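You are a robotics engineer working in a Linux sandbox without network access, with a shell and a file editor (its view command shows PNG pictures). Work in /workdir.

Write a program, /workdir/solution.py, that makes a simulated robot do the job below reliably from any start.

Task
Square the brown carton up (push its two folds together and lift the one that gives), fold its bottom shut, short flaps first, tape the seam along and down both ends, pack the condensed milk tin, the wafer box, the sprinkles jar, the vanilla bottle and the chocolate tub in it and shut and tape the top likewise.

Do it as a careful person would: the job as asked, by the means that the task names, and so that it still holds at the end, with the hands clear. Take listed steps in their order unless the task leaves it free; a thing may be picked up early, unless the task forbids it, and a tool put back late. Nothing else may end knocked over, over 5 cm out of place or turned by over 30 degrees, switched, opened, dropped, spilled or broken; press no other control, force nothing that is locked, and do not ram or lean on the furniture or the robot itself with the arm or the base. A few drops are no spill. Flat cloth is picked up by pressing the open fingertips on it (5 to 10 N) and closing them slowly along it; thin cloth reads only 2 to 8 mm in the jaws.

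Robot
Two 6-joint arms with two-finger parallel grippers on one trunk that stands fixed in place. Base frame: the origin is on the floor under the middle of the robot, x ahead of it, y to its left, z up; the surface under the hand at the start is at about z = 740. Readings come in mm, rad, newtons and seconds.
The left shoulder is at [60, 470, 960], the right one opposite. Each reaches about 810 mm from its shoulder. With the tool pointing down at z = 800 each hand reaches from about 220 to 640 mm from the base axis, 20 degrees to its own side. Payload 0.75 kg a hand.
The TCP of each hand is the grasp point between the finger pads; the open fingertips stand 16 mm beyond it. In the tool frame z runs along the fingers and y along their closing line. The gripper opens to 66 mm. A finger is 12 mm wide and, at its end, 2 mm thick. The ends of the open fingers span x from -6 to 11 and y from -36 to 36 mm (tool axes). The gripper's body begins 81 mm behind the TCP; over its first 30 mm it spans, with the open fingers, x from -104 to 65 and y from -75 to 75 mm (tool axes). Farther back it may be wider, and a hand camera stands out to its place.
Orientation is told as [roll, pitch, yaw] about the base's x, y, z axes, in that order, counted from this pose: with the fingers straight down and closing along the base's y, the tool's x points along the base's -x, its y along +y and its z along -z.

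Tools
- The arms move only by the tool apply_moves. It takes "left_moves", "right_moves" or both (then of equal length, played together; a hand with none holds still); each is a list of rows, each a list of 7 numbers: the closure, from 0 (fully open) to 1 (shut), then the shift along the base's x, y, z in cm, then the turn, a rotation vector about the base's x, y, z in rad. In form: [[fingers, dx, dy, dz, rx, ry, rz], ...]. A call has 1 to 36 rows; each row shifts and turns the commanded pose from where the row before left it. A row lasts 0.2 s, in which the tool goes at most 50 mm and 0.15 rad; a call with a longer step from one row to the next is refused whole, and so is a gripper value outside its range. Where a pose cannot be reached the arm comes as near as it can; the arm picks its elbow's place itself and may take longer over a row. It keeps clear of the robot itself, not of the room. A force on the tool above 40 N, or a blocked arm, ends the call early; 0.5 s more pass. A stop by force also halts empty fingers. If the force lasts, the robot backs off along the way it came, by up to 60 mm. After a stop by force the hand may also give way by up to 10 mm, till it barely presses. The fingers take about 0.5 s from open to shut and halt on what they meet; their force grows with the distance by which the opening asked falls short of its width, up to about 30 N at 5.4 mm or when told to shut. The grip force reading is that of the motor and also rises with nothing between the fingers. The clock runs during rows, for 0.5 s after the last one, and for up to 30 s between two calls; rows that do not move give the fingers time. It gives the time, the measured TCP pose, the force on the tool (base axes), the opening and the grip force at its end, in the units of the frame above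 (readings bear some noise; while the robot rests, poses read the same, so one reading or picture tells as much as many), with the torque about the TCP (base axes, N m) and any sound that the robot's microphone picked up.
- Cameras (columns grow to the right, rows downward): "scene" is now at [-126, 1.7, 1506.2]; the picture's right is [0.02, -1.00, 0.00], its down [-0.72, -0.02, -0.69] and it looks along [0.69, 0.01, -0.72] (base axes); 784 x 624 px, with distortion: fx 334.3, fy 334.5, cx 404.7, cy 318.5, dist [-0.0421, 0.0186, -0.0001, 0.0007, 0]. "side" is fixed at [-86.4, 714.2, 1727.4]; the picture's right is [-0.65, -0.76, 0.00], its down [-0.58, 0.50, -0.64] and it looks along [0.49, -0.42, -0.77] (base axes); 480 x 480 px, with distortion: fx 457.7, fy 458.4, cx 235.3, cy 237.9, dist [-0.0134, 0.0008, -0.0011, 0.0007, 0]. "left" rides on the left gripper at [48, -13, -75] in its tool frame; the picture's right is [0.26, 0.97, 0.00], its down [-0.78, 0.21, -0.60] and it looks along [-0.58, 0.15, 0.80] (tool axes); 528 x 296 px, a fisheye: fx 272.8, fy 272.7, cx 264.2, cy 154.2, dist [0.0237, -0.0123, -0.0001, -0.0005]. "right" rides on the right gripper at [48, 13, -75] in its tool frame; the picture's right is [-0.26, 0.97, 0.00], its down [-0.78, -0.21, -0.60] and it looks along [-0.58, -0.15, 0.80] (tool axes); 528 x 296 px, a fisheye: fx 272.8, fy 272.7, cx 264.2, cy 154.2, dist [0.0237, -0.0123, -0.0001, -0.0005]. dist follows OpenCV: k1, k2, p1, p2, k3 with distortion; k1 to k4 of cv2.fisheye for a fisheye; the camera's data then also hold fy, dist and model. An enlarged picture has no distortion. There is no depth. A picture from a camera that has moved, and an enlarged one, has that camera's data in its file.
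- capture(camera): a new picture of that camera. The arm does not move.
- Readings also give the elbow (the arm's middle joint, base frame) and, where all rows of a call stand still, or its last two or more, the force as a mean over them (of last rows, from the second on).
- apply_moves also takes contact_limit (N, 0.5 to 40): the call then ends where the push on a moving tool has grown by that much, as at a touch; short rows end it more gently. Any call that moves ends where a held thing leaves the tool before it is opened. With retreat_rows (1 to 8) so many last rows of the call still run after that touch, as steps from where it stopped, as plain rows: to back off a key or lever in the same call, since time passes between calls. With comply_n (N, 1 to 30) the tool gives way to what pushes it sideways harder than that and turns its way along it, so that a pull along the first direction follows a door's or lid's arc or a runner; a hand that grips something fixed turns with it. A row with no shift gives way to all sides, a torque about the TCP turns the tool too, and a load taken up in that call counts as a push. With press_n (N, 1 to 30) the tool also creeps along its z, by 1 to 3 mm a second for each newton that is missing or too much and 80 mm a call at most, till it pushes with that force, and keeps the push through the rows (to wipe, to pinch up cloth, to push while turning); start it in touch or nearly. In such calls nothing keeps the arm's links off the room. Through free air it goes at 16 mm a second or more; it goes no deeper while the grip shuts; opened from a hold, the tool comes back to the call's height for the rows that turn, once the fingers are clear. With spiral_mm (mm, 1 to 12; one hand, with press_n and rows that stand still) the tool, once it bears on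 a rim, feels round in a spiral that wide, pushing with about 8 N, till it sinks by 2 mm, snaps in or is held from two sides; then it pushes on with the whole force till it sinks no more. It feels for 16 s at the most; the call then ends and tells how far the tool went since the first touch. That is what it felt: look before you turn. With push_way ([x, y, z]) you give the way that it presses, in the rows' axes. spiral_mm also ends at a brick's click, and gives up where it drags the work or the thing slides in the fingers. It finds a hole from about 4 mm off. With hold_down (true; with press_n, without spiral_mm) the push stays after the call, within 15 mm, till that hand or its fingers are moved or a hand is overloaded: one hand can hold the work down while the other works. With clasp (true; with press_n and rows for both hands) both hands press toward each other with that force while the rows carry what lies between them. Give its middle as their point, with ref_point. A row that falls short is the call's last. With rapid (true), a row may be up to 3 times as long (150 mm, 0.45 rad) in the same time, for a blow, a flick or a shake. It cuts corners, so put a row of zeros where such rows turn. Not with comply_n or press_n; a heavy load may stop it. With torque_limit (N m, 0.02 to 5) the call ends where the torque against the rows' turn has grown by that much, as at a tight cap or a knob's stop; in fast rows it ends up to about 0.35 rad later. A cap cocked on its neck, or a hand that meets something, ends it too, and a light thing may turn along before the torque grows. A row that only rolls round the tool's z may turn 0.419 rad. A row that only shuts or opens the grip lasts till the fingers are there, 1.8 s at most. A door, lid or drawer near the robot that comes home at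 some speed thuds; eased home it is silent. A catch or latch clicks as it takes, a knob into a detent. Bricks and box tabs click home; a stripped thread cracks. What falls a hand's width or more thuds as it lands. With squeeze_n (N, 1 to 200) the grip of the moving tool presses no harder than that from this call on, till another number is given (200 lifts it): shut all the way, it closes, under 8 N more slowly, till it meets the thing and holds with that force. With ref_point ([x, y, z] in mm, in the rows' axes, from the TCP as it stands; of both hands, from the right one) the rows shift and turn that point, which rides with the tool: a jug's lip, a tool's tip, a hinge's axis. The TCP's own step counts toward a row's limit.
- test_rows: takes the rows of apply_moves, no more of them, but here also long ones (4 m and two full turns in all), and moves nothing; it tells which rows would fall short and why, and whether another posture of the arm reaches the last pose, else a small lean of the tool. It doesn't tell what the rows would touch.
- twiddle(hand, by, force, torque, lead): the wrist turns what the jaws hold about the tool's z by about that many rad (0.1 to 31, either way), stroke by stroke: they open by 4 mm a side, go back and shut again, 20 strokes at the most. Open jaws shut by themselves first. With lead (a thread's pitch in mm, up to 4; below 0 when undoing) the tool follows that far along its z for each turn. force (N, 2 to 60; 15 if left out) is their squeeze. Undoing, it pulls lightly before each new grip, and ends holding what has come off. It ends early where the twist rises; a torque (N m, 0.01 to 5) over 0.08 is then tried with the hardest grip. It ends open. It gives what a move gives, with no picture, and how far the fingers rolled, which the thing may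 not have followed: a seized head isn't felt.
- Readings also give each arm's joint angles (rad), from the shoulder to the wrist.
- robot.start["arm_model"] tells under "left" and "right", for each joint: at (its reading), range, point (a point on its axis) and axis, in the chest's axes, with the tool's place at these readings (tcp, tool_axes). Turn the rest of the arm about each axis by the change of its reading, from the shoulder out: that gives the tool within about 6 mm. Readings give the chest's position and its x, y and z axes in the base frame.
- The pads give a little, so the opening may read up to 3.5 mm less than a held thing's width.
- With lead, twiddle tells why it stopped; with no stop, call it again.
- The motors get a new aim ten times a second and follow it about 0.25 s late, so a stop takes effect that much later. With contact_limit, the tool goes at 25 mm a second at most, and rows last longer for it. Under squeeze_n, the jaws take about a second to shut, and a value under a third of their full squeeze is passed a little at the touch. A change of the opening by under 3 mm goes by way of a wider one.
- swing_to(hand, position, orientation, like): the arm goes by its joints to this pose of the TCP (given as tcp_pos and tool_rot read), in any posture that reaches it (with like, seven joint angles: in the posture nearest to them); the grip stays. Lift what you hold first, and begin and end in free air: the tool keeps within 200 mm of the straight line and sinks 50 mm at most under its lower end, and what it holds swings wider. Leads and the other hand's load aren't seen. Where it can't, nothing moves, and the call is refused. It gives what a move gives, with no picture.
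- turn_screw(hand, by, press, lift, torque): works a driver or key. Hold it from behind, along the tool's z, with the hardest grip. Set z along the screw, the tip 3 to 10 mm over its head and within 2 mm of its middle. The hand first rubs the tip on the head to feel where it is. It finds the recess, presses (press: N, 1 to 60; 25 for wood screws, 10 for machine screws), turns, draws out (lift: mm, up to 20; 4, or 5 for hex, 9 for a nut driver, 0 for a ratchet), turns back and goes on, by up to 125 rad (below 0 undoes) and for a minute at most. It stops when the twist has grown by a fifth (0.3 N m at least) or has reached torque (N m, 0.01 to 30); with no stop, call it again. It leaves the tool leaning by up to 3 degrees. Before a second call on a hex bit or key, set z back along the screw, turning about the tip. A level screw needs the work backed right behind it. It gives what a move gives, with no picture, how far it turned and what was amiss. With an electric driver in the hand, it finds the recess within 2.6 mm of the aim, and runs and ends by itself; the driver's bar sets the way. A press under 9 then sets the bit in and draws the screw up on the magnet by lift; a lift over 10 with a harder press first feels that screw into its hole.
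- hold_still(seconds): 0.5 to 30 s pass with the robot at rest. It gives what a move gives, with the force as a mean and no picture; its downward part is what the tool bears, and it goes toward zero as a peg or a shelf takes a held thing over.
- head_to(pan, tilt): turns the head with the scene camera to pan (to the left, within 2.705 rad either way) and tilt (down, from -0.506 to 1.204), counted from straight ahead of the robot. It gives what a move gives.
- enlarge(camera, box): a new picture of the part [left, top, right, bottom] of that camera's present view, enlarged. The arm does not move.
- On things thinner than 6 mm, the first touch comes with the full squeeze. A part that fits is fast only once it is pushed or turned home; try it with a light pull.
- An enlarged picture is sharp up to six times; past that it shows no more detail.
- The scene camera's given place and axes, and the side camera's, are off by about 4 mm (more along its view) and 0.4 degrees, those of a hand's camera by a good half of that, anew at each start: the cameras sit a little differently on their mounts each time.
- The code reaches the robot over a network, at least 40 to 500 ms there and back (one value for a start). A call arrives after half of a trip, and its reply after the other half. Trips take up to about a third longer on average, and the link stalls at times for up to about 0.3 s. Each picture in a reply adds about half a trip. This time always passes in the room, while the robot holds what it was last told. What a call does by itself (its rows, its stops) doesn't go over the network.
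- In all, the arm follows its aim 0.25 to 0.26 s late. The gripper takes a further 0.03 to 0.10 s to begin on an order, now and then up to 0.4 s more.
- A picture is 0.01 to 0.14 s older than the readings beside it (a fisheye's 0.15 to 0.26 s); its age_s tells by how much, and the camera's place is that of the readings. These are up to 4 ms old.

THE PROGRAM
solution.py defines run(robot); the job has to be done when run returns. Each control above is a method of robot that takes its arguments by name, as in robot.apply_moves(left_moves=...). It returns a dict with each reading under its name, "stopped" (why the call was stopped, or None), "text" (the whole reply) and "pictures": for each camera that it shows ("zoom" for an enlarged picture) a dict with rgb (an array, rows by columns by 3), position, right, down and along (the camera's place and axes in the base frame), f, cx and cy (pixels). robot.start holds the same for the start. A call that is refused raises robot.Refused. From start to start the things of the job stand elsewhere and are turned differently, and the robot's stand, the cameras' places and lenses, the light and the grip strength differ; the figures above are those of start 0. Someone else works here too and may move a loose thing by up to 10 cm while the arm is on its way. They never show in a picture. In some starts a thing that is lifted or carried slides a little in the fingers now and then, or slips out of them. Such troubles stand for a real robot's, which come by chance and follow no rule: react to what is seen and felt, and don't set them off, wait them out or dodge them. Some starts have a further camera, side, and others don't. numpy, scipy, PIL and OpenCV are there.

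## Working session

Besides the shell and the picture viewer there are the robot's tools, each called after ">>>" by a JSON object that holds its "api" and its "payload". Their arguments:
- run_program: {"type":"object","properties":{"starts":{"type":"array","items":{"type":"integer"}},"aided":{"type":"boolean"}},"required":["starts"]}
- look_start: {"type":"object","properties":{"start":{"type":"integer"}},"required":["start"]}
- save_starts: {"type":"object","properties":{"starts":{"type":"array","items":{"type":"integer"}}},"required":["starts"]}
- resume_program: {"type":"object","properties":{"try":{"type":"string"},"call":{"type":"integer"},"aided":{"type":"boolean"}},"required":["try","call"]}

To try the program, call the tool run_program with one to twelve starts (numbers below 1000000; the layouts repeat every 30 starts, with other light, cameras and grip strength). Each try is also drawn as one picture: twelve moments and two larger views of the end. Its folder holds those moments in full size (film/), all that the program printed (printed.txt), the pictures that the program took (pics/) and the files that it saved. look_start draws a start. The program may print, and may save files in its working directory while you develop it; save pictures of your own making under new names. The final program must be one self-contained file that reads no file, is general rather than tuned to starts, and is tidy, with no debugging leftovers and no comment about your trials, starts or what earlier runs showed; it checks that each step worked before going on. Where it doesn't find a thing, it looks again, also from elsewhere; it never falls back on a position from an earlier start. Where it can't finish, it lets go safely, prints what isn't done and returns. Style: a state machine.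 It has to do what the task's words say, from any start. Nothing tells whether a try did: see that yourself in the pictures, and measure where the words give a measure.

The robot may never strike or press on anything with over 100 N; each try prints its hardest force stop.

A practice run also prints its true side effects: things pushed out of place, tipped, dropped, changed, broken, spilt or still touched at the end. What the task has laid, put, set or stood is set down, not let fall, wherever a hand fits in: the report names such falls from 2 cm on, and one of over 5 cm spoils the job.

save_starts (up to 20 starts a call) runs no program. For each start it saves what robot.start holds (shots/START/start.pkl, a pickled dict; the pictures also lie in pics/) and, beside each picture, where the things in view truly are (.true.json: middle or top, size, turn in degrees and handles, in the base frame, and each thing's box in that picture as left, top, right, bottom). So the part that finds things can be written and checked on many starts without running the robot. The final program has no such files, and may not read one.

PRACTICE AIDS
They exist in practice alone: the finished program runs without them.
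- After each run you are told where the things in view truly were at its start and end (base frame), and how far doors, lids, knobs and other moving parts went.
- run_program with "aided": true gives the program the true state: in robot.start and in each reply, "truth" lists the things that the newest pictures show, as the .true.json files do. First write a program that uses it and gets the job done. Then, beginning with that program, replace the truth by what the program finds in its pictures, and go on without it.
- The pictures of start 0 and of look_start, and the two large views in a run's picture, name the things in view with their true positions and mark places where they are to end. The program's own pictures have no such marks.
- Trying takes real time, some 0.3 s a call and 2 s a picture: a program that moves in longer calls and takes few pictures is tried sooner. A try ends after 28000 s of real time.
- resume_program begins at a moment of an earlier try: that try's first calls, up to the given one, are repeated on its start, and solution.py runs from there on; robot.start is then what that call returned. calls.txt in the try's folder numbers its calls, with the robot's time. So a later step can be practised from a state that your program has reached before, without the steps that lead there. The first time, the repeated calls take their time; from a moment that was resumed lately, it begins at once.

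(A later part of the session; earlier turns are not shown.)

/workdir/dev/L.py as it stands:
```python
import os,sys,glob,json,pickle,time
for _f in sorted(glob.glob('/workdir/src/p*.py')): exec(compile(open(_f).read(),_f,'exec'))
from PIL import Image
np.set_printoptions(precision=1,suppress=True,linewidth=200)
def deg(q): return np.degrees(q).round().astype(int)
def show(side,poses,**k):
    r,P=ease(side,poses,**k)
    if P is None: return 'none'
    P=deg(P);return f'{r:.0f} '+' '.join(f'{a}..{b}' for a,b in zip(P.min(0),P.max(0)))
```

```bash
cd /workdir && sed -n 1,330p src/p5.py
```

```text
# ---------------------------------------------------------------- the job

FURNITURE = [Solid([550, 0, TABLE - 40], [340, 1000, 40])]
UNSEEN = [Solid([600, 0, 800], [400, 1000, 80]), Solid([800, 0, 900], [180, 1000, 150])]
REST = {'left': np.array([280.0, 430.0, 1080.0]), 'right': np.array([280.0, -520.0, 1080.0])}
WIDE = 108
# The room asked for around a hand that takes a good. The map of the room errs on the safe side, so it may be cut into at need.
LEEWAYS = 6, 1, -6, -14
PAIRS = [BACK, FRONT], [NEAR, FAR]
SQUARE, SHUT = range(84, 97, 3), dict.fromkeys(range(4), (85, 95))


class Job:
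    """The state machine. Each state is a method that does one step, checks it and returns the next state."""

    def __init__(self, robot):
        self.arms = Arms(robot)
        self.eyes = Eyes(robot, self.arms)
        self.carton = self.gun = self.flat_place = self.place = None
        self.goods, self.packed = {}, {}
        self.upright = self.taped = False
        self.carried = self.missing = self.hold = None
        self.fold_height, self.rips, self.leeway = 9.0, 0, LEEWAYS[0]

    # ---- helpers

    def station(self, upright, corner=90.0, flaps=(0, 0, 0, 0)):
        """The carton where both hands can work on it."""
        return Carton.standing(*self.place, -46, upright, corner, flaps)

    def around(self, *but):
        """All that an arm may run into, but for some things."""
        if not self.carton:
            return UNSEEN
        things = [thing for thing in (self.carton, self.gun, self.eyes.room) if thing not in but]
        goods = [good.solid() for name, good in {**self.goods, **self.packed}.items() if name not in but]
        return FURNITURE + goods + [solid for thing in things for solid in thing.solids()]

    def begin(self, side, stroke, grip=None, but=()):
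        """Take a hand to the first pose of a stroke, in the posture that suits all of it."""
        path = ease(side, stroke)[1]
        if path is None:
            raise Trouble(f'the {side} arm cannot follow its stroke')
        self.arms.travel(side, path[0], self.around(*but), grip)

    def rest(self, *sides):
        for side in sides or SIDES:
            if norm(self.arms.pose(side)[0] - REST[side]) > 30:
                self.begin(side, [(REST[side], TOOL_DOWN)])

    def begin_both(self, strokes, grip):
        """Take both hands to their strokes; the one whose place is free goes first."""
        paths = {side: ease(side, strokes[side])[1] for side in SIDES}
        if any(path is None for path in paths.values()):
            raise Trouble('an arm cannot follow its stroke')
        room = {side: body(side, paths[side][0]).clearance([self.arms.body(OTHER[side])]) for side in SIDES}
        first = max(SIDES, key=room.get)
        if room[first] < 20:
            self.rest(OTHER[first])
        for side in (first, OTHER[first]):
            self.arms.travel(side, paths[side][0], self.around(), grip)

    def look(self, expected=None, flaps=None, corners=None, reach=12):
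        """Find the carton again. Flaps gives the least and the greatest angle of those flaps that have been moved."""
        expected, flaps = expected or self.carton, flaps or {}
        play = [np.ptp(flaps[k]) / 2 if k in flaps else 7.5 * (expected.c[2] > 0.5) for k in range(4)]
        expected = expected.folded({k: np.mean(span) for k, span in flaps.items()})
        self.carton = self.eyes.carton(expected, reach, [expected.corner] if corners is None else corners, play, [good.solid() for good in self.goods.values()])
        return self.carton

    def was_moved(self):
        """Tells whether the carton lies elsewhere than it did."""
        before = self.carton
        return norm(self.look(reach=WIDE).centre - before.centre) > 6

    # ---- finding things and making room

    def tour(self):
        """Shots of the table from all outlooks that are free."""
        shots = []
        for side in SIDES:
            for q in OUTLOOKS:
                if not self.carton or body(side, q).clearance(self.around()) > 20:
                    self.arms.travel(side, q, self.around(), 0)
                    shots.append(self.eyes.shot(side))
            for a in (-50, 50) if self.upright and side == 'right' else ():
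                self.begin(side, [(self.carton.at(a, -20, 130), leaning(self.carton.b, 15, 180))], 0)
                shots.append(self.eyes.shot(side))
            self.rest(side)
        return shots

    def survey(self):
        """Look at the table with the head and from many sides with both hands."""
        self.arms.settle()
        self.rest()
        self.eyes.aim()
        self.carton, self.gun, self.goods = self.eyes.survey(self.tour())
        roll = self.gun.at(Gun.ROLL)[1]
        self.flat_place = Carton.lying(438, max(roll + 255, -240), -94)
        self.place = 405, max(roll + 225, -170)
        return self.make_room

    def swept(self):
        """The space near the table that the carton and the left hand will pass through before the goods are packed."""
        way, sliding = sliding_strokes(self.carton, self.flat_place, self.gun.solids())
        box = self.station(True)
        solids = [Solid(flat.centre, [177, 90, 132], flat.axes) for flat in way] + [
            Solid(box.centre, [LONG / 2 + a, SHORT / 2 + b, 90], box.axes) for a, b in ((68, 0), (0, 68))]
        for strokes in (sliding, joined(squaring_strokes(self.flat_place, 10), 'down', 'push', 'lift', 'open', 'ease', 'off'),
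                        joined(flipping_strokes(self.station(False), box)), *(spreading_strokes(box, flaps) for flaps in PAIRS)):
            path = ease('left', strokes['left'])[1]
            if path is not None:
                hand = body('left', path)
                low = hand.centres[..., 2] - hand.radii < TABLE + 100
                solids += [Balls(hand.centres[low], np.broadcast_to(hand.radii, low.shape)[low])] * bool(low.any())
        return solids

    def free_places(self, good, swept):
        """Places on the bare table that leave room around a good, those near the right shoulder first."""
        kind, spots = good.kind, grid(range(220, 660, 8), range(-150, 340, 8), [TABLE + good.kind.height])
        things = self.carton.solids() + [other.solid() for other in self.goods.values() if other is not good]
        ways = unit((spots - SHOULDER['right']) * LEVEL) * (kind.half[0] - 15) * (not kind.radius)
        rooms = [[self.eyes.room.bare_around(ends) + 12] + [solid.distance(ends - z * Z) + 4 * (solid in swept) for solid in things + swept for z in (0, 50)]
                 for ends in (spots - ways, spots + ways)]
        room = np.min(rooms, (0, 1)) - (kind.radius or kind.half[1] + 4)
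        cost = np.minimum(norm((spots - SHOULDER['right']) * LEVEL), 640) + 0.2 * norm(spots - good.centre) - 3 * np.minimum(room, 35)
        return [Good.standing(good.name, *spot[:2], 0 if kind.radius else bearing(spot - SHOULDER['right']))
                for spot in peaks(spots, (2000 - cost) * (room > 15), 16, 30)]

    def make_room(self):
        """Move one of the goods that stand in the way of the work on the carton."""
        self.rest()
        self.look(reach=WIDE)
        self.gun = self.eyes.gun(self.gun)
        self.goods, swept = self.eyes.goods(self.goods, []), self.swept()
        hindering = sorted((good for good in self.goods.values() if gap(good, swept) < 7), key=lambda good: gap(good, swept))
        if not hindering:
            return self.slide
        for self.leeway, good in itertools.product(LEEWAYS, hindering):
            if self.shift_good(good, self.free_places(good, swept)):
                return self.make_room
        raise Trouble(f'the {hindering[0].name} cannot be moved out of the way')

    def slide(self):
        """Drag the flat carton to where both folds are in reach."""
        arms, flat, target = self.arms, self.carton, self.flat_place
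        if (np.abs(flat.centre - target.centre) < [12, 9, 99]).all() and abs(flat.yaw - target.yaw) < 4:
            return self.square
        beyond = target.moved(target.pose + np.clip(target.pose - flat.pose, -3, 3))
        strokes = sliding_strokes(flat, beyond, self.gun.solids())[1]
        self.begin_both(strokes, 1)
        if self.was_moved():
            return self.make_room
        arms.move(**{side: strokes[side][1] for side in SIDES})
        arms.move(**{side: strokes[side][2] for side in SIDES}, speed=40)
        for side in SIDES:
            arms[side].press(12)
        arms.move(**{side: strokes[side][2:-1] for side in SIDES}, speed=50)
        for side in SIDES:
            arms[side].press(0)
        arms.move(**{side: strokes[side][-1] for side in SIDES})
        self.look(target, reach=32)
        return self.slide

    # ---- setting the carton up

    def square(self):
        """Push the two folds together and lift the one that gives."""
        arms, flat = self.arms, self.carton

        def tip(side):
            p, R = arms.pose(side)
            return p + R @ TIP_EDGE

        phases = squaring_strokes(flat, self.fold_height)
        self.begin_both(joined(phases, 'down', 'push', 'lift', 'open'), 1)
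        if self.was_moved():
            return self.make_room
        arms.move(**phases['down'], speed=60)
        print('   z', tip('left')[2] - TABLE, tip('right')[2] - TABLE)  #D
        phases = squaring_strokes(flat, 2 * self.fold_height + TABLE - tip('right')[2])
        arms.move(**phases['push'], speed=20)
        print('   D', norm(tip('right') - tip('left')))  #D
        if norm(tip('right') - tip('left')) < 333:
            self.fold_height -= 1.8
            arms.shift(left=70 * Z - 20 * flat.a, right=60 * Z + 10 * flat.a)
            self.look()
            return self.slide
        arms.move(**phases['lift'], speed=60)
        print('   D', norm(tip('right') - tip('left')))  #D
        if self.look(flat.sheared(40), corners=(2, 30, 35, 40, 45)).corner < 20:
            self.fold_height += 1.3
            arms.move(**phases['lower'], speed=80)
            self.look()
            return self.slide
        for name, speed in (('open', 70), ('ease', 100), ('off', 150)):
            arms.move(**phases[name], speed=speed)
        if self.look(Carton.lying(*(flat.centre + 8 * flat.a)[:2], flat.yaw, 38), corners=range(2, 71, 4), reach=28).corner < 25:
            raise Trouble('the carton did not open')
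        return self.stand

    def stand(self):
        """Take the opened carton by its upper bottom flap and stand it bottom up."""
        arms, tube = self.arms, self.carton
        target = self.station(False)
        target = target.moved(target.pose + [-14, 3, 0])
        stroke = easiest('right', [standing_stroke(tube, target, swivel) for swivel in (12, 16, 8, 20, 4)])
        self.begin('left', [placed(target.at(-270, 60, 120), leaning(target.a, 55))], 0)
        self.begin('right', stroke, 0)
        arms.move(right=stroke[1:4], speed=80)
        arms.move(right=(stroke[3][0] + 10 * Z, None, 1), rest=2)
        if not 1 < arms.opening('right') < 7:
            raise Trouble('the hand missed the flap')
        arms.move(right=stroke[4:7], rest=2)
        arms.move(right=stroke[7:], speed=40)
        self.look(target, corners=tube.corner + np.array([-1, 1, 3]), reach=16)
        return self.fold_first_flap

    def fold_first_flap(self):
        """While the right hand holds the carton, fold its near short flap, which squares it and keeps it so."""
        held = self.carton
        shapes = [held.sheared(corner) for corner in np.linspace(held.corner, 90, 7)]
        self.carton = box = shapes[-1]
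        keys = [(shapes[0], 0, 100, 35), (shapes[0], 0, 55, 25)] + [(shape, 0, 55, 4) for shape in shapes]
        keys += [(box, angle, 56 - angle / 10, 5) for angle in (10, 20, 30, 45, 60, 75, 90, 108)]
        stroke = [finger(shape.flap(NEAR, *key, -23), leaning(box.a, 55), -box.b) for shape, *key in keys]
        self.arms.move(left=stroke[:2])
        self.arms.move(left=stroke[2:], speed=50)
        self.arms.move(left=[finger(box.flap(NEAR, *key, -33), leaning(box.a, 55), -box.b) for key in ((80, 48, 15), (30, 55, 35), (0, -14, 20), (0, -14, 3))])
        if self.look(flaps={NEAR: (20, 90)}, corners=range(60, 94, 3)).corner < 78:
            raise Trouble('the carton is not square')
        self.arms.move(right=(None, None, 0.5), rest=2)
        self.arms.move(right=(self.arms.goal('right')[0] + 70 * Z + 10 * box.a - 10 * box.b, turn(box.a, 14) @ leaning(-box.a, 10)))
        return self.fold_second_flap

    def fold_second_flap(self):
        """Fold the far short flap while the left hand backs the carton."""
        box = self.carton
        keys = [(0, 110, 27), (0, 56, 17)] + [(angle, 56 - angle / 12, 2) for angle in range(0, 106, 15)] + [(50, 56, 20)]
        stroke = [finger(box.flap(FAR, *key, -10), leaning(box.b, 8), box.a) for key in keys]
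        self.arms.move(right=stroke[:2])
        self.arms.move(right=stroke[2:], speed=60)
        self.arms.move(left=[placed(box.at(-150, 0, height), leaning(box.a, 55)) for height in (0, 100)])
        self.look(flaps={NEAR: (20, 90), FAR: (20, 90)}, corners=SQUARE)
        return self.fold_short_flaps

    def fold_short_flaps(self):
        """Push both short flaps down at once, and end with a finger of the right hand on each."""
        arms, box = self.arms, self.carton
        near, far = np.linspace(np.minimum(box.flaps[:2], 65) - 5, [92, 76], 7).T
        left = [(near[0], 100, 40), (near[0], 50, 25)] + [(angle, 55 - angle / 6, 5) for angle in near]
        left = [tip_on_flap(box, NEAR, leaning(box.a, 60), *key) for key in left]
        R = leaning(box.b, 8)
        right = [(far[0], 100, 32), (far[0], 58, 17)] + [(angle, np.interp(angle, [50, 76], [56, 63]), 2) for angle in far]
        right = [finger(box.flap(FAR, *key, -20), R, box.a) for key in right]
        self.begin_both({'left': left, 'right': right}, 0)
        arms.move(left=left[1], right=right[1])
        arms.move(left=left[2:], right=right[2:], speed=45)
        box = self.look(flaps={NEAR: (60, 110), FAR: (70, 85)})
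        arms.move(right=[placed(box.at(0, -20, height), R) for height in (7, -18)], speed=45)
        arms.move(left=[placed(box.at(-70, 0, 25), left[0][1]), placed(box.at(-135, 0, 100), left[0][1])])
        self.look(flaps={NEAR: (70, 115), FAR: (70, 115)}, corners=SQUARE)
        return self.fold_long_flaps

    def fold_long_flaps(self):
        """Fold the back flap over the short ones, hold it there and fold the front flap."""
        arms, box = self.arms, self.carton
        z = lean(turn(Z, -25) @ box.a, 52)
        R = tool_axes(z, np.cross(box.b - 0.27 * Z, z))
        keys = [(0, 110, 45), (0, 56, 35), (0, 56, 15)] + [(angle, 56, 5) for angle in range(0, 91, 15)] + [(90, 60, 5)]
        back = [finger(box.flap(BACK, *key, -60), R, -box.b) for key in keys + [(90, 60, 20), (60, 56, 35), (30, 56, 85)]]
        arms.move(left=back[:3])
        arms.move(left=back[3:-4], speed=40)
        arms['left'].press(12)
        arms.move(left=back[-4], rest=2)
        arms.shift(right=110 * Z - 20 * box.b + 30 * box.a)
        box = self.look(flaps={NEAR: (80, 95), FAR: (80, 95), BACK: (80, 95)})
        R = leaning(turn(Z, 20) @ box.b, 33)
        keys = [(0, 110, 52), (0, 55, 30)] + [(angle, 55, 5) for angle in (0, 15, 30, 45, 60, 75, 90, 98)] + [(60, 55, 32), (40, 55, 82)]
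        front = [tip_on_flap(box, FRONT, R, *key, -45) for key in keys]
        arms.move(right=front[:2])
        arms.move(right=front[2:-2], speed=50)
        arms['left'].press(0)
        arms.move(left=back[-3:], right=front[-3:], speed=100)
        if min(self.look(flaps={NEAR: (80, 95), FAR: (80, 95), BACK: (0, 80), FRONT: (0, 80)}).flaps[2:]) < 30:
            raise Trouble('a long flap did not fold')
        return self.check_tape

    # ---- taping

    def gun_stroke(self):
        """The way down onto the gun's handle, and the posture above it."""
        p = self.gun.at(Gun.HANDLE)
        strokes = [[(p + height * Z, self.gun.axes @ turn(X, cant) @ Gun.hold(43)) for height in (70, 6, 0)] for cant in (7, -7, 10, -10)]
        choices = [(stroke, trace('right', stroke, q)) for stroke in strokes for q in postures('right', *stroke[0]) if q[4] < 0 and q[5] < 0]
        choices = [(stroke, path) for stroke, path in choices if path is not None]
        if not choices:
            raise Trouble('the tape gun is out of reach')
        stroke, path = max(choices, key=lambda choice: min(margin(choice[1]).min(), 0.08))
        return stroke, path[0]

    def bear_gun(self, weight):
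        R = Gun.hold(52)
        self.arms['right'].loads = [((Gun.WEIGHT_AT - Gun.HANDLE) @ R, -weight * Z)] if weight else []
        self.arms['right'].held = [np.column_stack([(Gun.BALLS[:, :3] - Gun.HANDLE) @ R, Gun.BALLS[:, 3]])] if weight else []

    def take_gun(self):
        arms = self.arms
        stroke, q = self.gun_stroke()
        arms.travel('right', q, self.around(), 0.2)
        if not self.eyes.gun_at_hand(self.gun):
            raise Trouble('the tape gun is not where it was')
        arms.move(right=stroke[-1], speed=50)
        arms.move(right=(None, None, 1), rest=3)
        if not 17 < arms.opening('right') < 27:
            raise Trouble('the hand missed the tape gun')
        self.hold = -Gun.HANDLE @ Gun.hold(52), 52
        self.bear_gun(3.7)
        arms.move(right=stroke[0], speed=40)
        return self.tape

    def roll(self, *keys, **options):
        """Move the gun's roller through keys (a, c, slant); tells how often the tape was heard to come off its roll."""
        self.arms.heard = ''
        self.arms.move(right=[taping_pose(self.carton, self.hold, *key) for key in keys], **options)
        print(' r', self.arms.heard.count('rip'), 'snap' * ('snap' in self.arms.heard), sep='', end='')  #D
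        return self.arms.heard.count('rip')
```

```bash
cd /workdir && sed -n 331,640p src/p5.py
```

```text
    def tape(self):
        """Hold both long flaps down, see how the gun sits in the hand, and roll the tape up the far end."""
        arms, box = self.arms, self.carton
        R = leaning(box.a, 45)
        self.begin('left', [placed(box.at(-60, 0, height), R) for height in (80, 5)], 0)
        arms['left'].press(22)
        arms.move(left=placed(box.at(-60, 0, 5), R), speed=40)
        box = self.look(flaps=SHUT)
        keys = (130, 35, -35), (135, -50, -42), (0, 3, 0), (-100, -55, 58)
        self.begin('right', [taping_pose(box, self.hold, *key) for key in keys], but=[self.gun])
        self.hold = self.eyes.held_gun()
        self.bear_gun(7)
        self.roll((140, 10, -40), (135, -52, -42), (122, -52, -42), speed=80)
        self.rips += self.roll((100, -52, -42), (100, -4, -42), (118, 0, -40), speed=30)
        if not self.rips:
            raise Trouble('the tape does not stick to the far end')
        return self.tape_seam

    def tape_seam(self):
        """Roll the tape along the seam, the left hand stepping aside on the way, then down the near end, and cut it there."""
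        arms, box = self.arms, self.carton
        self.roll((116, 22, -28), (93, 22, -15), speed=50)
        self.roll((93, 3, -15), (30, 3, -6), speed=35)
        arms['left'].press(0)
        arms.shift(left=10 * Z, speed=30)
        arms.shift(left=30 * Z - 30 * box.a)
        R = leaning(turn(Z, -51) @ box.a, 63)
        arms.move(left=[(*placed(box.at(-70, 80, 40), R), 1), placed(box.at(-10, 55, 30), R)])
        arms.move(left=placed(box.at(-10, 55, 5), R), speed=30)
        arms['left'].press(24)
        arms.move(left=(None, None))
        self.roll((-95, 3, 3), (-97, 22, 10), speed=40)
        self.roll((-124, 18, 45), (-124, -8, 58), speed=50, spin=25)
        self.roll((-97, -8, 58), (-97, -56, 58), speed=30)
        self.roll((-112, -58, 36), (-150, -56, 32), (-150, 60, 20), speed=80, spin=25)
        arms['left'].press(0)
        arms.move(left=[placed(box.at(-10, 55, 30), R), placed(box.at(-120, 200, 120), R)])
        self.bear_gun(3.7)
        return self.put_gun_back

    def lay_gun_down(self):
        arms = self.arms
        stroke, q = self.gun_stroke()
        arms.travel('right', q, self.around(self.gun))
        arms.move(right=stroke[1], speed=40)
        self.bear_gun(0)
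        arms.move(right=stroke[2])
        arms.move(right=(None, None, 0.2), rest=2)
        arms.move(right=stroke[0])

    def put_gun_back(self):
        self.lay_gun_down()
        self.look(flaps=dict.fromkeys((BACK, FRONT), (35, 95)), reach=24)
        return self.check_tape

    def check_tape(self):
        """Go on if the seam is taped, or else tape it."""
        self.taped = self.rips > 0 and min(self.carton.flaps[2:]) > 75 and self.eyes.is_taped(self.carton)
        if self.taped:
            return self.finish if self.upright else self.flip
        return self.centre if self.astray() else self.take_gun

    # ---- packing

    def flip(self):
        """Clasp the carton between both hands and turn its open top up."""
        target = self.station(True)
        phases = flipping_strokes(self.carton, target)
        self.begin_both(joined(phases), 0)
        for name, speed, spin in (('down', 150, 35), ('clasp', 30, 35), ('lift', 60, 23), ('roll', 60, 35), ('lower', 50, 23),
                                  ('loose', 40, 35), ('off', 150, 35)):
            self.arms.move(**phases[name], speed=speed, spin=spin)
        self.look(target, dict.fromkeys(range(4), (-25, 25)), SQUARE, 24)
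        self.upright, self.taped, self.rips = True, False, 0
        return self.spread

    def spread(self):
        """Bend the top flaps outward, two opposite ones at a time, so that a hand fits into the carton."""
        for flaps in PAIRS:
            if max(self.carton.flaps[flaps]) > -42:
                strokes = spreading_strokes(self.carton, flaps)
                self.begin_both(strokes, 1)
                self.arms.move(**strokes, speed=70)
                self.look(flaps=dict.fromkeys(flaps, (-110, 10)), reach=24)
                return self.spread
        return self.pack

    def takings(self, side, good, manner):
        """The grips with which a hand can take a good, those with the most room first."""
        solids, found = self.around(good.name), []
        sure = self.around(good.name, self.eyes.room)
        for grip in grips(good, *manner):
            stroke = taking_stroke(good, grip)
            if postures(side, *stroke[1]) and hand_room(side, stroke[1], sure + [good.solid()], grip.opening) > 1:
                found.append((min(ease(side, stroke, solids, grip.opening)[0], 20), grip))
        return [grip for room, grip in sorted(found, key=lambda choice: -choice[0]) if room > self.leeway]

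    def into_carton(self, good, grip):
        """The room left at best, and the place, when the right hand sets a gripped good into the carton."""
        box, choices = self.carton, []
        solids = box.solids()[:8] + [other.solid() for other in self.packed.values()]
        turns = range(0, 360, 15) if good.kind.radius else good.kind.slot[2] + np.array([0, 180])
        for angle, da, db in itertools.product(turns, (0, -2, 2), (0, -3, 3)):
            a, b = good.kind.slot[0] + da, good.kind.slot[1] + db
            place = Good.standing(good.name, *box.at(a, b, 0)[:2], box.yaw + angle, FLOOR)
            room = min(hand_room('right', grip_pose(place, grip), solids, good.kind.width + 8), gap(place, solids), 10)
            choices.append((room - 0.4 * np.hypot(da, db), place))
        for room, place in sorted(choices, key=lambda choice: -choice[0]):
            if ease('right', setting_stroke(place, grip, 150))[0] > 10:
                return room, place
        return -np.inf, None

    def packing(self, good, most=15, need=1.5):
        """A grip with which the right hand can both take a good and set it into the carton, and the place there."""
        best = need, None
        for manner in manners(good, most):
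            for grip in {grip.axes[2, 0] > 1e-6: grip for grip in self.takings('right', good, manner)[::-1]}.values():
                room, place = self.into_carton(good, grip)
                if room > 4.5:
                    return grip, place
                if room > best[0]:
                    best = room, (grip, place)
        return best[1]

    def shift_good(self, good, places):
        """Move a good to one of some places on the table; tells whether a hand can do so."""
        solids = self.around(good.name)
        turns = sorted(range(-160, 181, 20), key=abs)
        for manner, side in itertools.product(manners(good, 90), SIDES):
            reach = UPPER + FORE + HAND * sin(manner[0]) - 8
            near = [place for place in places if norm((place.centre - SHOULDER[side]) * LEVEL) < reach][:6]
            for place, grip in itertools.product(near, self.takings(side, good, manner)[:4] if near else []):
                for yaw in good.yaw + np.array(turns) if good.kind.radius else (place.yaw, place.yaw + 180):
                    target = Good(good.name, place.centre, turn(Z, yaw))
                    if ease(side, setting_stroke(target, grip), solids, grip.opening)[0] > 8:
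                        if self.take(side, good, grip):
                            self.set_down(side, target, grip, 20, grip.opening)
                            self.goods[good.name] = place
                        return True
        return False

    def take(self, side, good, grip):
        """Pick a good up, unless it turns out to stand elsewhere."""
        arms, width = self.arms, good.kind.width
        self.begin(side, taking_stroke(good, grip), 1 - grip.opening / 66)
        seen = self.eyes.at_hand(side, good)
        if not seen:
            self.missing = good.name
            raise Trouble(f'the {good.name} is not where it was')
        print('   take', side, good.name, grip.tilt, (seen.centre - good.centre)[:2], end='')  #D
        if norm(seen.centre - good.centre) > 8 or not (good.kind.radius and good.stands) and abs(wrap(seen.yaw - good.yaw, 180)) > 8:
            self.goods[good.name] = seen
            return False
        stroke = taking_stroke(Good(good.name, seen.centre, good.axes), grip)
        arms.move(**{side: stroke[:2]}, speed=70)
        arms.move(**{side: (None, None, 1)}, rest=2)
        if abs(arms.opening(side) - width + 1.5) > 5:
            arms.move(**{side: (None, None, 1 - grip.opening / 66)}, rest=2)
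            arms.move(**{side: stroke[0]}, speed=70)
            raise Trouble(f'the hand missed the {good.name}')
        arms[side].held, self.carried = [held_balls(good, grip)], (good, grip)
        arms.move(**{side: stroke[2]}, speed=60)
        return True

    def set_down(self, side, place, grip, height, opening):
        arms = self.arms
        stroke = setting_stroke(place, grip, height)
        self.begin(side, stroke, but=[place.name])
        arms.move(**{side: stroke[1]}, speed=110)
        arms.move(**{side: stroke[2]}, speed=30)
        if arms.opening(side) < 8:
            raise Trouble(f'the {place.name} has slipped from the hand')
        if height > 100 and arms.pose(side)[0][2] > stroke[2][0][2] + 20:
            raise Trouble(f'the {place.name} does not go down into its place')
        arms.move(**{side: (None, None, 1 - opening / 66)}, rest=2)
        arms[side].held, self.carried = [], None
        arms.move(**{side: (stroke[2][0] + max(height - 30, 50) * Z, None)}, speed=110)

    def pack(self):
        """Set the next good into the carton, or bring one into the right hand's reach."""
        self.rest()
        self.look()
        if not self.goods:
            return self.raise_flaps
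        self.goods = self.eyes.goods(self.goods, self.carton.solids())
        for self.leeway in LEEWAYS:
            for good in self.goods.values():
                plan = good.stands and self.packing(good)
                if plan:
                    if self.take('right', good, plan[0]):
                        self.stow(*plan)
                    return self.pack
            for good in self.goods.values():
                places = (place for place in self.free_places(good, []) if self.packing(place, 10, 3))
                if self.shift_good(good, list(itertools.islice(places, 4))):
                    return self.pack
        raise Trouble('no hand can get at the goods')

    def stow(self, grip, place):
        """Set the good in the right hand into the carton, and see that it stands there."""
        self.set_down('right', place, grip, 150, place.kind.width + 8)
        self.arms.move(right=(None, None, 0))
        seen = self.eyes.in_carton(place)
        if not seen:
            self.missing = place.name
            raise Trouble(f'the {place.name} is not to be seen in the carton')
        self.packed[place.name] = seen
        del self.goods[place.name]

    def raise_flaps(self):
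        """Bring the spread flaps upright again, two opposite ones at a time."""
        for flaps in PAIRS:
            if min(self.carton.flaps[flaps]) < -20:
                strokes = raising_strokes(self.carton, flaps)
                self.begin_both(strokes, 1)
                self.arms.move(**strokes, speed=80)
                self.look(flaps=dict.fromkeys(flaps, (-70, 50)))
                return self.raise_flaps
        return self.centre if self.astray() else self.fold_short_flaps

    def finish(self):
        self.rest()

    # ---- after a mishap

    def back_off(self, side):
        """Draw a hand back from what it may be touching."""
        p, R = self.arms.goal(side)
        for way in (50 * Z - 25 * R[:, 2], 40 * Z, -30 * R[:, 2]):
            if p[2] < TABLE + 300 and trace(side, [(p, R), (p + way, R)], self.arms[side].q) is not None:
                return self.arms.shift(**{side: way}, speed=60)

    def let_go(self):
        """Put back what the hands still hold, and take both out of the way."""
        arms = self.arms
        for side in SIDES:
            arms[side].press(0)
        arms.settle()
        for side in SIDES:
            if arms.opening(side) < 8 and (arms[side].held or arms.opening(side) > 1):
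                if arms[side].held and self.carried:
                    self.missing, self.carried = self.carried[0].name, None
                arms[side].held = []
                arms.move(**{side: (None, None, 0.6)}, rest=2)
            self.back_off(side)
            if arms[side].held and self.carried:
                self.set_down(side, *self.carried, 20, self.carried[1].opening)
            elif arms[side].held:
                self.bear_gun(3.7)
                self.lay_gun_down()
        self.rest()

    def recover(self):
        """Let go, find the carton and the tape gun again, and go on with the step that the carton's shape calls for."""
        self.let_go()
        if not self.carton:
            return self.survey
        self.gun = self.eyes.gun(self.gun)
        if self.carton.c[2] < 0.5:
            box = self.look(corners=range(2, 71, 6), reach=WIDE)
            return self.search if self.missing else self.stand if box.corner > 25 else self.make_room
        self.look(reach=WIDE)
        box = self.look(flaps=dict.fromkeys((BACK, FRONT), (-90, 100)))
        if min(box.flaps[2:]) > 30:
            return self.check_tape
        self.look(flaps=dict.fromkeys((NEAR, FAR), (-90, 100)))
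        return self.search if self.missing else self.spread if self.upright and self.goods else self.raise_flaps

    def search(self):
        """Look everywhere for the good that has gone missing."""
        name = self.missing
        others = [good.solid() for good in {**self.goods, **self.packed}.values() if good.name != name] + self.gun.solids()
        good = self.eyes.anywhere(name, self.tour(), self.carton, others)
        if not good:
            raise Trouble(f'the {name} is not to be seen')
        self.goods[name], self.missing = good, None
        if self.upright and Solid(self.carton.centre, [LONG / 2, SHORT / 2, WALL], self.carton.axes).distance(good.centre) < 0:
            self.packed[name] = self.goods.pop(name)
        return self.spread if self.upright else self.make_room

    def astray(self):
        """Tells whether the carton stands too far from its station for the hands to work on it."""
        off = self.carton.pose - self.station(self.upright).pose
        return norm(off[:2]) > 20 or abs(off[2]) > 4.5

    def centre(self):
        """Bring the carton back to its station."""
        target = self.carton.moved(self.station(self.upright).pose)
        strokes = centring_strokes(self.carton, target)
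        self.begin_both(strokes, 0)
        self.arms.move(**strokes, speed=45)
        return self.check_tape if min(self.look(target, reach=32).flaps[2:]) > 30 else self.fold_short_flaps
```

```bash
cd /workdir && cat dev/wrap.py dev/dry.py dev/S.py dev/mk dev/pr dev/par dev/ed.py
```

```text
# ======== dev wrapper
import json,pickle,time,base64,traceback,io,os
from PIL import Image
np.set_printoptions(precision=1,suppress=True,linewidth=200)
TR={};NS=[0];RESUME=None;STOP=();SNAP=();START=None;VERB=();CUR=['']
def truth(r):
    T={t['name'].replace('brown carton ',''):t for t in r.get('truth') or []};TR.update(T);return T
def true_carton(T,e):
    up=e.far_flaps>45;W=['left','right','front','back'] if up else ['left','right','back','front'];end=['top','bottom'] if up else ['bottom','top']
    names=[w+' wall' if w!='front' else 'brown carton' for w in W]+[f'{w} {x} flap' for x in end for w in W]
    fl=[T[n]['now'] if n in T else a for n,a in zip(names[4:8],e.flaps)]
    th=T['left wall']['now'] if 'left wall' in T else 180-T['back wall']['now'] if 'back wall' in T else T['right wall']['now'] if 'right wall' in T else None
    th=e.corner if th is None else 180-th if up else th
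    mk=lambda x:Carton(e.centre+x[:3],rotation(x[3:]/100)@e.axes,th,fl,e.far_flaps)
    f=least_squares(lambda x:np.concatenate([s.centre-T[n]['centre'] for s,n in zip(mk(x).solids(),names) if n in T]+[x*.01]),np.zeros(6),loss='soft_l1')
    c=mk(f.x);c.tilt=np.degrees(norm(f.x[3:5]/100));return c
def true_good(T,n):
    t=T[n];g=Good(n,t['centre'],turn(Z,t.get('yaw',0)));g.tilt=t['tilt'];return g
def true_gun(T):
    g=T['green tape gun'];return Gun(*(np.array(g['centre'])-turn(Z,g['yaw'])@[-141.5,50.5,0])[:2],g['yaw'])
def cs(c): return f"C{I(c.centre)} y{c.yaw:.0f} th{c.corner:.0f} f{I(c.flaps)}"+(f" t{c.tilt:.0f}" if getattr(c,'tilt',0)>2 else '')
def snap(J,tag,at=None,size=200):
    at=J.carton.centre if at is None else np.array(at,float)
    Image.fromarray(J.eyes.zoom(corners(at-[size,size,50],at+[size,size,120])).rgb).save(f'a{NS[0]:02d}_{tag}.jpg',quality=90);NS[0]+=1
class _P(pickle.Pickler):
    def persistent_id(s,o):
        if o is s.robot: return 'robot'
        if isinstance(o,type) and globals().get(o.__name__) is o and o.__module__==Job.__module__: return o.__name__
class _U(pickle.Unpickler):
    def persistent_load(s,n): return s.robot if n=='robot' else globals()[n]
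def dump(o,robot,f):
    with open(f,'wb') as h: p=_P(h,2);p.robot=robot;p.dump(o)
def undump(b,robot):
    u=_U(io.BytesIO(b));u.robot=robot;return u.load()
GA=[np.zeros(3),0.];FIX=False;NL=[0]
Room.__getstate__=lambda s:dict(height=s.height.astype(np.float16),elbow_room=s.elbow_room.astype(np.float16))
def _rs(s,d):
    s.height,s.elbow_room=d['height'].astype(float),d['elbow_room'].astype(float);s.field=s.CELL*(ndimage.distance_transform_edt(s.CELL*np.arange(70)>=s.height[...,None]).astype(np.float32)-.5)
Room.__setstate__=_rs
def mine(p): return turn(Z,GA[1])@p+GA[0]
def I(v): return '['+' '.join(str(int(round(x))) for x in v)+']'
_sv=Eyes.survey
def _survey(E,shots):
    r=_sv(E,shots)
    if all(n in TR for n in GOODS):
        P=[(true_good(TR,n).centre,g.centre) for n,g in r[2].items()]+[(true_gun(TR).at(Gun.ROLL),r[1].at(Gun.ROLL))]*3*('green tape gun' in TR)
        x=least_squares(lambda x:np.concatenate([(turn(Z,x[2])@a-b)[:2]+x[:2] for a,b in P]+[[x[2]]]),np.zeros(3),loss='cauchy').x;GA[:]=x*LEVEL,x[2]
        print('   survey miss',I([norm(mine(a)-b) for a,b in P[:6]]))
    return r
Eyes.survey=_survey
_fc=fit_carton
def fit_carton(S,e,reach,corners,play):
    r,c=_fc(S,e,reach,corners,play);T=truth(CUR[1].arms.last);t=None
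    if 'brown carton' in T or 'back wall' in T:
        t0=true_carton(T,c);t=Carton(c.centre,c.axes,t0.corner,t0.flaps,e.far_flaps).moved([*mine(t0.centre)[:2],t0.yaw+GA[1]])
        if e.c[2]<.5: t.centre[2]=Carton.lying(0,0,0,t.corner).centre[2]
        d=np.r_[c.pose-t.pose,c.corner-t.corner];df=(c.flaps-t.flaps)*(np.array(play)>0);df[:2]*=t.flaps[2]<30;bad=norm(d[:2])>5 or abs(d[2])>3 or abs(d[3])>4 or abs(df).max()>9 or r<.15
        if bad or CUR[0] in VERB: print(f'   look{NL[0]}',f'{r:.2f}',I(d),I(df),'!'*int(bad))
    dump(([(s.view,s.screens) for s in S],e,reach,list(corners),play,t,t and t0,CUR[0]),None if 0 else CUR[1].arms.robot,f'look{NL[0]:02d}.pkl');NL[0]+=1
    return (1,t) if t and bad and FIX else (r,c)
def log(*a): print(*a,file=open('log.txt','a'))
_hs=Eyes.hand_sight
def _hs2(E,side,*a):
    s=_hs(E,side,*a)
    if CUR[0] not in('survey','search'):
        J=CUR[1];dump((s.view,s.screens,side,E.arms.pose(side),E.arms.opening(side),dict(TR),CUR[0],J.carton,J.gun,J.goods,J.packed,J.carried,GA,sys._getframe(2).f_code.co_name),E.robot,f'hand{NH[0]:02d}.pkl');NH[0]+=1
    return s
Eyes.hand_sight=_hs2;NH=[0];import sys
_ah=Eyes.at_hand
def _at(E,side,g,*a):
    s=_ah(E,side,g,*a);T=truth(E.arms.last)
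    if g.name in TR and (not s or norm(s.centre-mine(TR[g.name]['centre']))>3): print('   at_hand',NH[0]-1,s and I(s.centre-mine(TR[g.name]['centre'])),I(g.centre-mine(TR[g.name]['centre'])))
    return s
Eyes.at_hand=_at
def things(J,T):
    o=[];A=J.arms
    for n in GOODS:
        g={**J.goods,**J.packed}.get(n)
        if n in T and g:
            c=mine(T[n]['centre']);side=[s for s in SIDES if A[s].held]
            if J.carried and J.carried[0].name==n and side:
                p,R=A.pose(side[0]);o.append(f"{n.split()[-1]}@{I((c-p)@R+J.carried[1].point@J.carried[1].axes)}t{T[n]['tilt']:.0f}")
            elif norm(c-g.centre)>4 or T[n]['tilt']>4: o.append(f"{n.split()[-1]}{I(c-g.centre)}t{T[n]['tilt']:.0f}")
    g=T.get('green tape gun')
    if g and J.gun:
        if A['right'].held and not J.carried:
            p,R=A.pose('right');o.append('gun@'+I(Gun.hold(52)@((mine(g['centre'])-p)@R)+Gun.HANDLE-[-141.5,50.5,0]))
        elif norm(mine(g['centre'])-J.gun.at([-141.5,50.5,0]))>6: o.append('gun'+I(mine(g['centre'])-J.gun.at([-141.5,50.5,0]))+f"t{g['tilt']:.0f}")
    return o
_play=Arms.play
def _lp(A,frames,*a,**k):
    try: _play(A,frames,*a,**k)
    finally:
        T=truth(A.last);J=CUR[1]
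        if J.carton:
            s=cs(true_carton(T,J.carton)) if T and CUR[0] not in('make_room',) else ''
            log(f"{A.last['clock']:.0f}",CUR[0],*[f"{x[0]}:e{I(A.pose(x)[0]-A.goal(x)[0])} o{A.opening(x):.0f}" for x in frames[0]],s,*things(J,T),*[l[l.index('heard')+6:][:40] for l in A.last['text'].split('\n') if 'heard' in l and 'rip' not in l])
Arms.play=_lp
def run(robot):
    if RESUME:
        import zlib
        J,name,se,GA[:]=undump(zlib.decompress(base64.b64decode(RESUME)),robot);SEAT.update(se);J.arms.last=robot.start;state=getattr(J,START or name)
    else: J=Job(robot);state=J.survey
    CUR[1:]=[J];truth(robot.start);n=0;seen={};bad=0
    try:
        while state:
            name=CUR[0]=state.__name__;last=J.arms.last;t=last['clock'];seen[name]=seen.get(name,0)+1
            J.arms.last=None;dump((J,name,SEAT,GA),robot,f'm{n:02d}_{name}_{t:.1f}.pkl');J.arms.last=last
            if (name in STOP and n) or seen[name]>(18 if name=='pack' else 9 if name in('make_room','slide','spread') else 5): break
            t0=time.process_time()
            try: state=state()
            except Trouble as e:
                bad+=1
                if bad>4: raise
                print('   TROUBLE',name,str(e)[:100],*things(J,truth(J.arms.last)));snap(J,'trouble');state=J.recover
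            T=truth(J.arms.last)
            print(n,name,f"t{J.arms.last['clock']:.0f}",cs(true_carton(T,J.carton)) if T and name not in('make_room','take_gun','pack') else '',*things(J,T));n+=1
            if name in SNAP: snap(J,name)
    except Exception:
        print('FAIL',CUR[0],traceback.format_exc()[-330:]);snap(J,'fail')
    print(' '*2500)

_an=Eyes.anywhere;NG=[0]
def _an2(E,name,shots,carton,others):
    v=E.strips();sc=carton.solids()+others
    dump(([(s.view,s.screens) for s in [E.head_sight(x,sc) for x in v]+[E.hand_sight(*x,sc) for x in shots]],name,carton,others,dict(TR),GA),E.robot,f'any{NG[0]:02d}.pkl');NG[0]+=1
    return _an(E,name,shots,carton,others)
Eyes.anywhere=_an2
exec(open('/workdir/dev/S.py').read())
GIVE*=0;DRAG*=0;DRAG_BY_LOAD*=0
class Dry:
    class Refused(Exception):pass
    def __init__(s):
        s.q={k:postures(k,REST[k]+50,TOOL_DOWN)[0] for k in SIDES};s.o={k:66 for k in SIDES};s.t=0;s.start=s.read()
    def read(s):
        d=dict(stopped=None,text='',clock=s.t)
        for k in SIDES:
            p,R=forward(k,s.q[k])[:2];d.update({k+'_joint angles':np.insert(s.q[k],2,0),k+'_tcp_pos':p,k+'_tool_rot':Rotation.from_matrix(R@TOOL_DOWN).as_euler('xyz'),k+'_opening':s.o[k]})
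        return d
    def swing_to(s,hand,position,orientation,like): s.q[hand]=np.delete(like,2);return s.read()
M={};W={}
def play(A,frames,rest=0,**o):
    r=A.robot;r.t+=.2*(len(frames)+rest)+.8
    for f in frames:
        for k,(q,g) in f.items():
            M['jump']=min(M.get('jump',0),-np.degrees(np.abs(q-r.q[k]).max()));r.q[k]=A[k].q=q;A[k].grip=g;r.o[k]=66*(1-g)
            if g==1:
                p=forward(k,q)[0]
                for x in J.goods.values():
                    if norm(x.centre-p)<40: A[k].w=x.kind.width
                if J.gun and norm(J.gun.at(Gun.HANDLE)-p)<9: A[k].w=22
                r.o[k]=getattr(A[k],'w',0) or 2.5*(NAME=='stand')
            else: A[k].w=0
        b={k:body(k,r.q[k],r.o[k],A[k].held) for k in SIDES}
        v=dict(hands=b['left'].clearance([b['right']]),trunk=min(x.clearance(TRUNK) for x in b.values()),lim=min(np.degrees(margin(q)) for q in r.q.values()))
        if J.goods and NAME not in('pack','make_room'): v['goods']=min(x.clearance([g.solid() for g in J.goods.values()]) for x in b.values())
        if J.carton: v['room']=min(x.clearance([J.eyes.room]) for x in b.values())
        if sys._getframe(1).f_code.co_name=='move': v['sing']=min(np.degrees(abs(r.q[k][4])) for k in f)
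        for k in v:
            if v[k]<M.get(k,999): M[k]=v[k];W[k]=f"{sys._getframe(2).f_lineno}:{[id(x) for x in frames].index(id(f))}/{len(frames)}"
    A.last=r.read();A.heard='rip'
    if NAME=='square' and 'push' in open('/workdir/src/p5.py').readlines()[sys._getframe(2).f_lineno-1]: A.last['right_joint angles'][0]-=.06
Arms.play=play;Eyes.held_gun=lambda s:HOLD or J.hold;HOLD=None;Eyes.is_taped=lambda *a:True;Eyes.in_carton=lambda s,g:g
def dry(start,verb):
    global J,NAME
    def sv(s,shots): s.room=pickle.load(open(f'/workdir/v/room{start}.pkl','rb'));return pickle.load(open(f'/workdir/v/f{start}.pkl','rb'))
    Eyes.survey=sv;Eyes.aim=Eyes.shot=lambda *a:0;Eyes.carton=lambda s,e,*a:e;Eyes.goods=Eyes.gun_at_hand=Eyes.gun=lambda s,g,*a:g;Eyes.at_hand=lambda s,a,g:g
    J=Job(Dry());state=J.survey;out=[];T0=time.time()
    globals()['print']=lambda *a,**k:out.append(f'{a[1][0]}-{a[2].split()[-1]}{a[3]}') if 'take' in a[0] else 0
    try:
      for _ in range(46):
        if not state: break
        NAME=state.__name__;M.clear();t0=time.time();state=state()
        w=[f'{k}{v:.0f}'+f'@{W.get(k)}'*verb for k,v in M.items() if (v<(12 if k!='jump' else -20) if verb else k in('room','goods','trunk') and v<3)]
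        if w or verb: out.append(NAME+(f' t{J.arms.robot.t:.0f} cpu{time.time()-t0:.0f} '*verb)+'('+' '.join(w)+')'+'\n'*verb)
        if NAME=='flip': out.append('|')
    except Trouble as e: out.append(f'FAIL {NAME} {e}')
    del globals()['print'];print(start,*out,f't{J.arms.robot.t:.0f} cpu{time.time()-T0:.0f}',flush=True)
if __name__=='__main__':
    for s in sys.argv[1:]: dry(int(s),len(sys.argv)==2)
exec(open('/workdir/dev/L.py').read())
exec(open('/workdir/dev/wrap.py').read().split('_sv=Eyes')[0])
def mv(d):
    v=View.__new__(View);v.__dict__.update(d);return v
SS=(1,2,4,8,9,13,15,18,19,21,23,29)
def load(s):
    D=pickle.load(open(f'/workdir/runs/064_start{s}/survey.pkl','rb'))
    D['native']=mv(D['native']);D['scene']=[mv(d) for d in D['scene']];D['wrist']=[(a,q,mv(d)) for a,q,d in D['wrist']];return D
def sheet(ims,cols,f='/workdir/v/a.jpg',w=None):
    ims=[np.asarray(i) for i in ims];ims=[np.dstack([i]*3) if i.ndim==2 else i for i in ims];ims=[np.clip(i,0,255).astype(np.uint8) for i in ims]
    if w: ims=[cv2.resize(i,(w,int(i.shape[0]*w/i.shape[1])),interpolation=cv2.INTER_AREA) for i in ims]
    H,W=max(i.shape[0] for i in ims),max(i.shape[1] for i in ims);R=(len(ims)+cols-1)//cols;o=np.zeros((R*H,cols*W,3),np.uint8)
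    for k,i in enumerate(ims): o[k//cols*H:k//cols*H+i.shape[0],k%cols*W:k%cols*W+i.shape[1]]=i
    Image.fromarray(o).save(f,quality=90)
def loadc(s):
    D=load(s);m,o,se,sh=pickle.load(open(f'/workdir/v/cal{s}.pkl','rb'))
    R=D['native'].axes;SEAT.update(se)
    D['scene']=[v.carried((D['native'].place,R),(D['native'].moved(m['scene']).place,D['native'].moved(m['scene']).axes)) for v in D['scene']]
    D['wrist']=[(a,q+o[a],v.moved(m[a]).carried(forward(a,q,NOMINAL),forward(a,q+o[a]))) for a,q,v in D['wrist']]
    return D
def sights(D):
    rest=[body(s,postures(s,REST[s],TOOL_DOWN)[0]) for s in SIDES]
    return [Sight(v,rest+TRUNK[:1]) for v in D['scene']],[Sight(v,[fingers(a,q,66)]) for a,q,v in D['wrist']]
def fingers(side,q,opening):
    p,R=forward(side,q)[:2];l=hand_balls(side,opening)[len(PALM)+1:];return Balls(p+l[:,:3]@R.T,l[:,3])
def dots(v,P,im=None,k=2,col=(0,255,0)):
    im=cv2.resize(v.rgb,None,fx=k,fy=k,interpolation=cv2.INTER_CUBIC) if im is None else im
    for p in (v.project(P)+.5)*k-.5: cv2.circle(im,tuple(np.clip(p,-99,9999).round().astype(int).tolist()),1,col,-1)
    return im
def cdots(S,c,im=None,k=2,col=(0,0,255)):
    e,_,b=board_edges(c);return dots(S.view,e[S.shows(e[:,0],b),0],im,k,col)

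def rdir(a):
    a=str(a).split('_');return glob.glob(f'/workdir/runs/{int(a[0]):03d}_'+(f'start{a[1]}' if a[1:] else '*'))[0]
def mark(r,k):
    J,name,se,GA[:]=undump(open(sorted(glob.glob(rdir(r)+'/m[0-9]*.pkl'))[k],'rb').read(),None);SEAT.update(se);return J
def looks(r): return [undump(open(f,'rb').read(),None) for f in sorted(glob.glob(rdir(r)+'/look*.pkl'))]
def hands(r):
    K='view screens side pose opening T state carton gun goods packed carried GA fn'.split()
    return [dict(zip(K,undump(open(f,'rb').read(),None)),f=f) for f in sorted(glob.glob(rdir(r)+'/hand*.pkl'))]
#!/usr/bin/env python3
# mk "python settings" [run markindex]
import sys,glob,base64,zlib,os
s=''.join(open(f).read() for f in sorted(glob.glob('/workdir/src/p*.py')))+open('/workdir/dev/wrap.py').read()
for a in sys.argv[1].split('@'): s+='\n'+(open('/workdir/dev/'+a).read() if a.endswith('.py') else a)+'\n'
if len(sys.argv)>2:
    a=sys.argv[2].split('_');r=glob.glob(f'/workdir/runs/{int(a[0]):03d}_'+(f'start{a[1]}' if a[1:] else '*'))[0];f=glob.glob(f'{r}/m{int(sys.argv[3]):02d}_*.pkl')[0];t=float(f[:-4].split('_')[-1])
    s+=f'\nRESUME={base64.b64encode(zlib.compress(open(f,"rb").read()))!r}\n'
    L=[l.split() for l in open(r+'/calls.txt')]
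    print(os.path.basename(r),os.path.basename(f),min(L,key=lambda l:abs(float(l[1])-t))[:3])
open('/workdir/solution.py','w').write(s)
#!/bin/bash
# pr run pattern starts...
r=$(printf %03d $1); p=$2; shift 2
for d in ${@:-$(ls -d /workdir/runs/${r}_* | sed 's/.*start//' | sort -n)}; do echo "== $d"; grep -v '^ *$' /workdir/runs/${r}_start$d/printed.txt | grep -E "$p" | sed 's/  */ /g' | cut -c1-200; done
#!/bin/bash
export OMP_NUM_THREADS=1; python3 $1 1 2 4 8 9 13 > /tmp/a 2>&1 & python3 $1 15 18 19 21 23 29 >/tmp/b 2>&1; wait; cat /tmp/a /tmp/b | sed 's/\[ */[/g; s/  */ /g' | tail -${2:-40}
import glob
def sub(a,b,n=1):
    hit=[f for f in glob.glob('/workdir/src/p*.py') if a in open(f).read()]
    assert len(hit)==1,(hit,a);s=open(hit[0]).read();assert n==0 or s.count(a)==n,(s.count(a),a);open(hit[0],'w').write(s.replace(a,b))
def between(a,b,new):
    hit=[f for f in glob.glob('/workdir/src/p*.py') if a in open(f).read()]
    assert len(hit)==1,(hit,a);s=open(hit[0]).read();assert s.count(a)==1,a;i=s.index(a);j=s.index(b,i+1) if b else len(s);open(hit[0],'w').write(s[:i]+new+s[j:])
```

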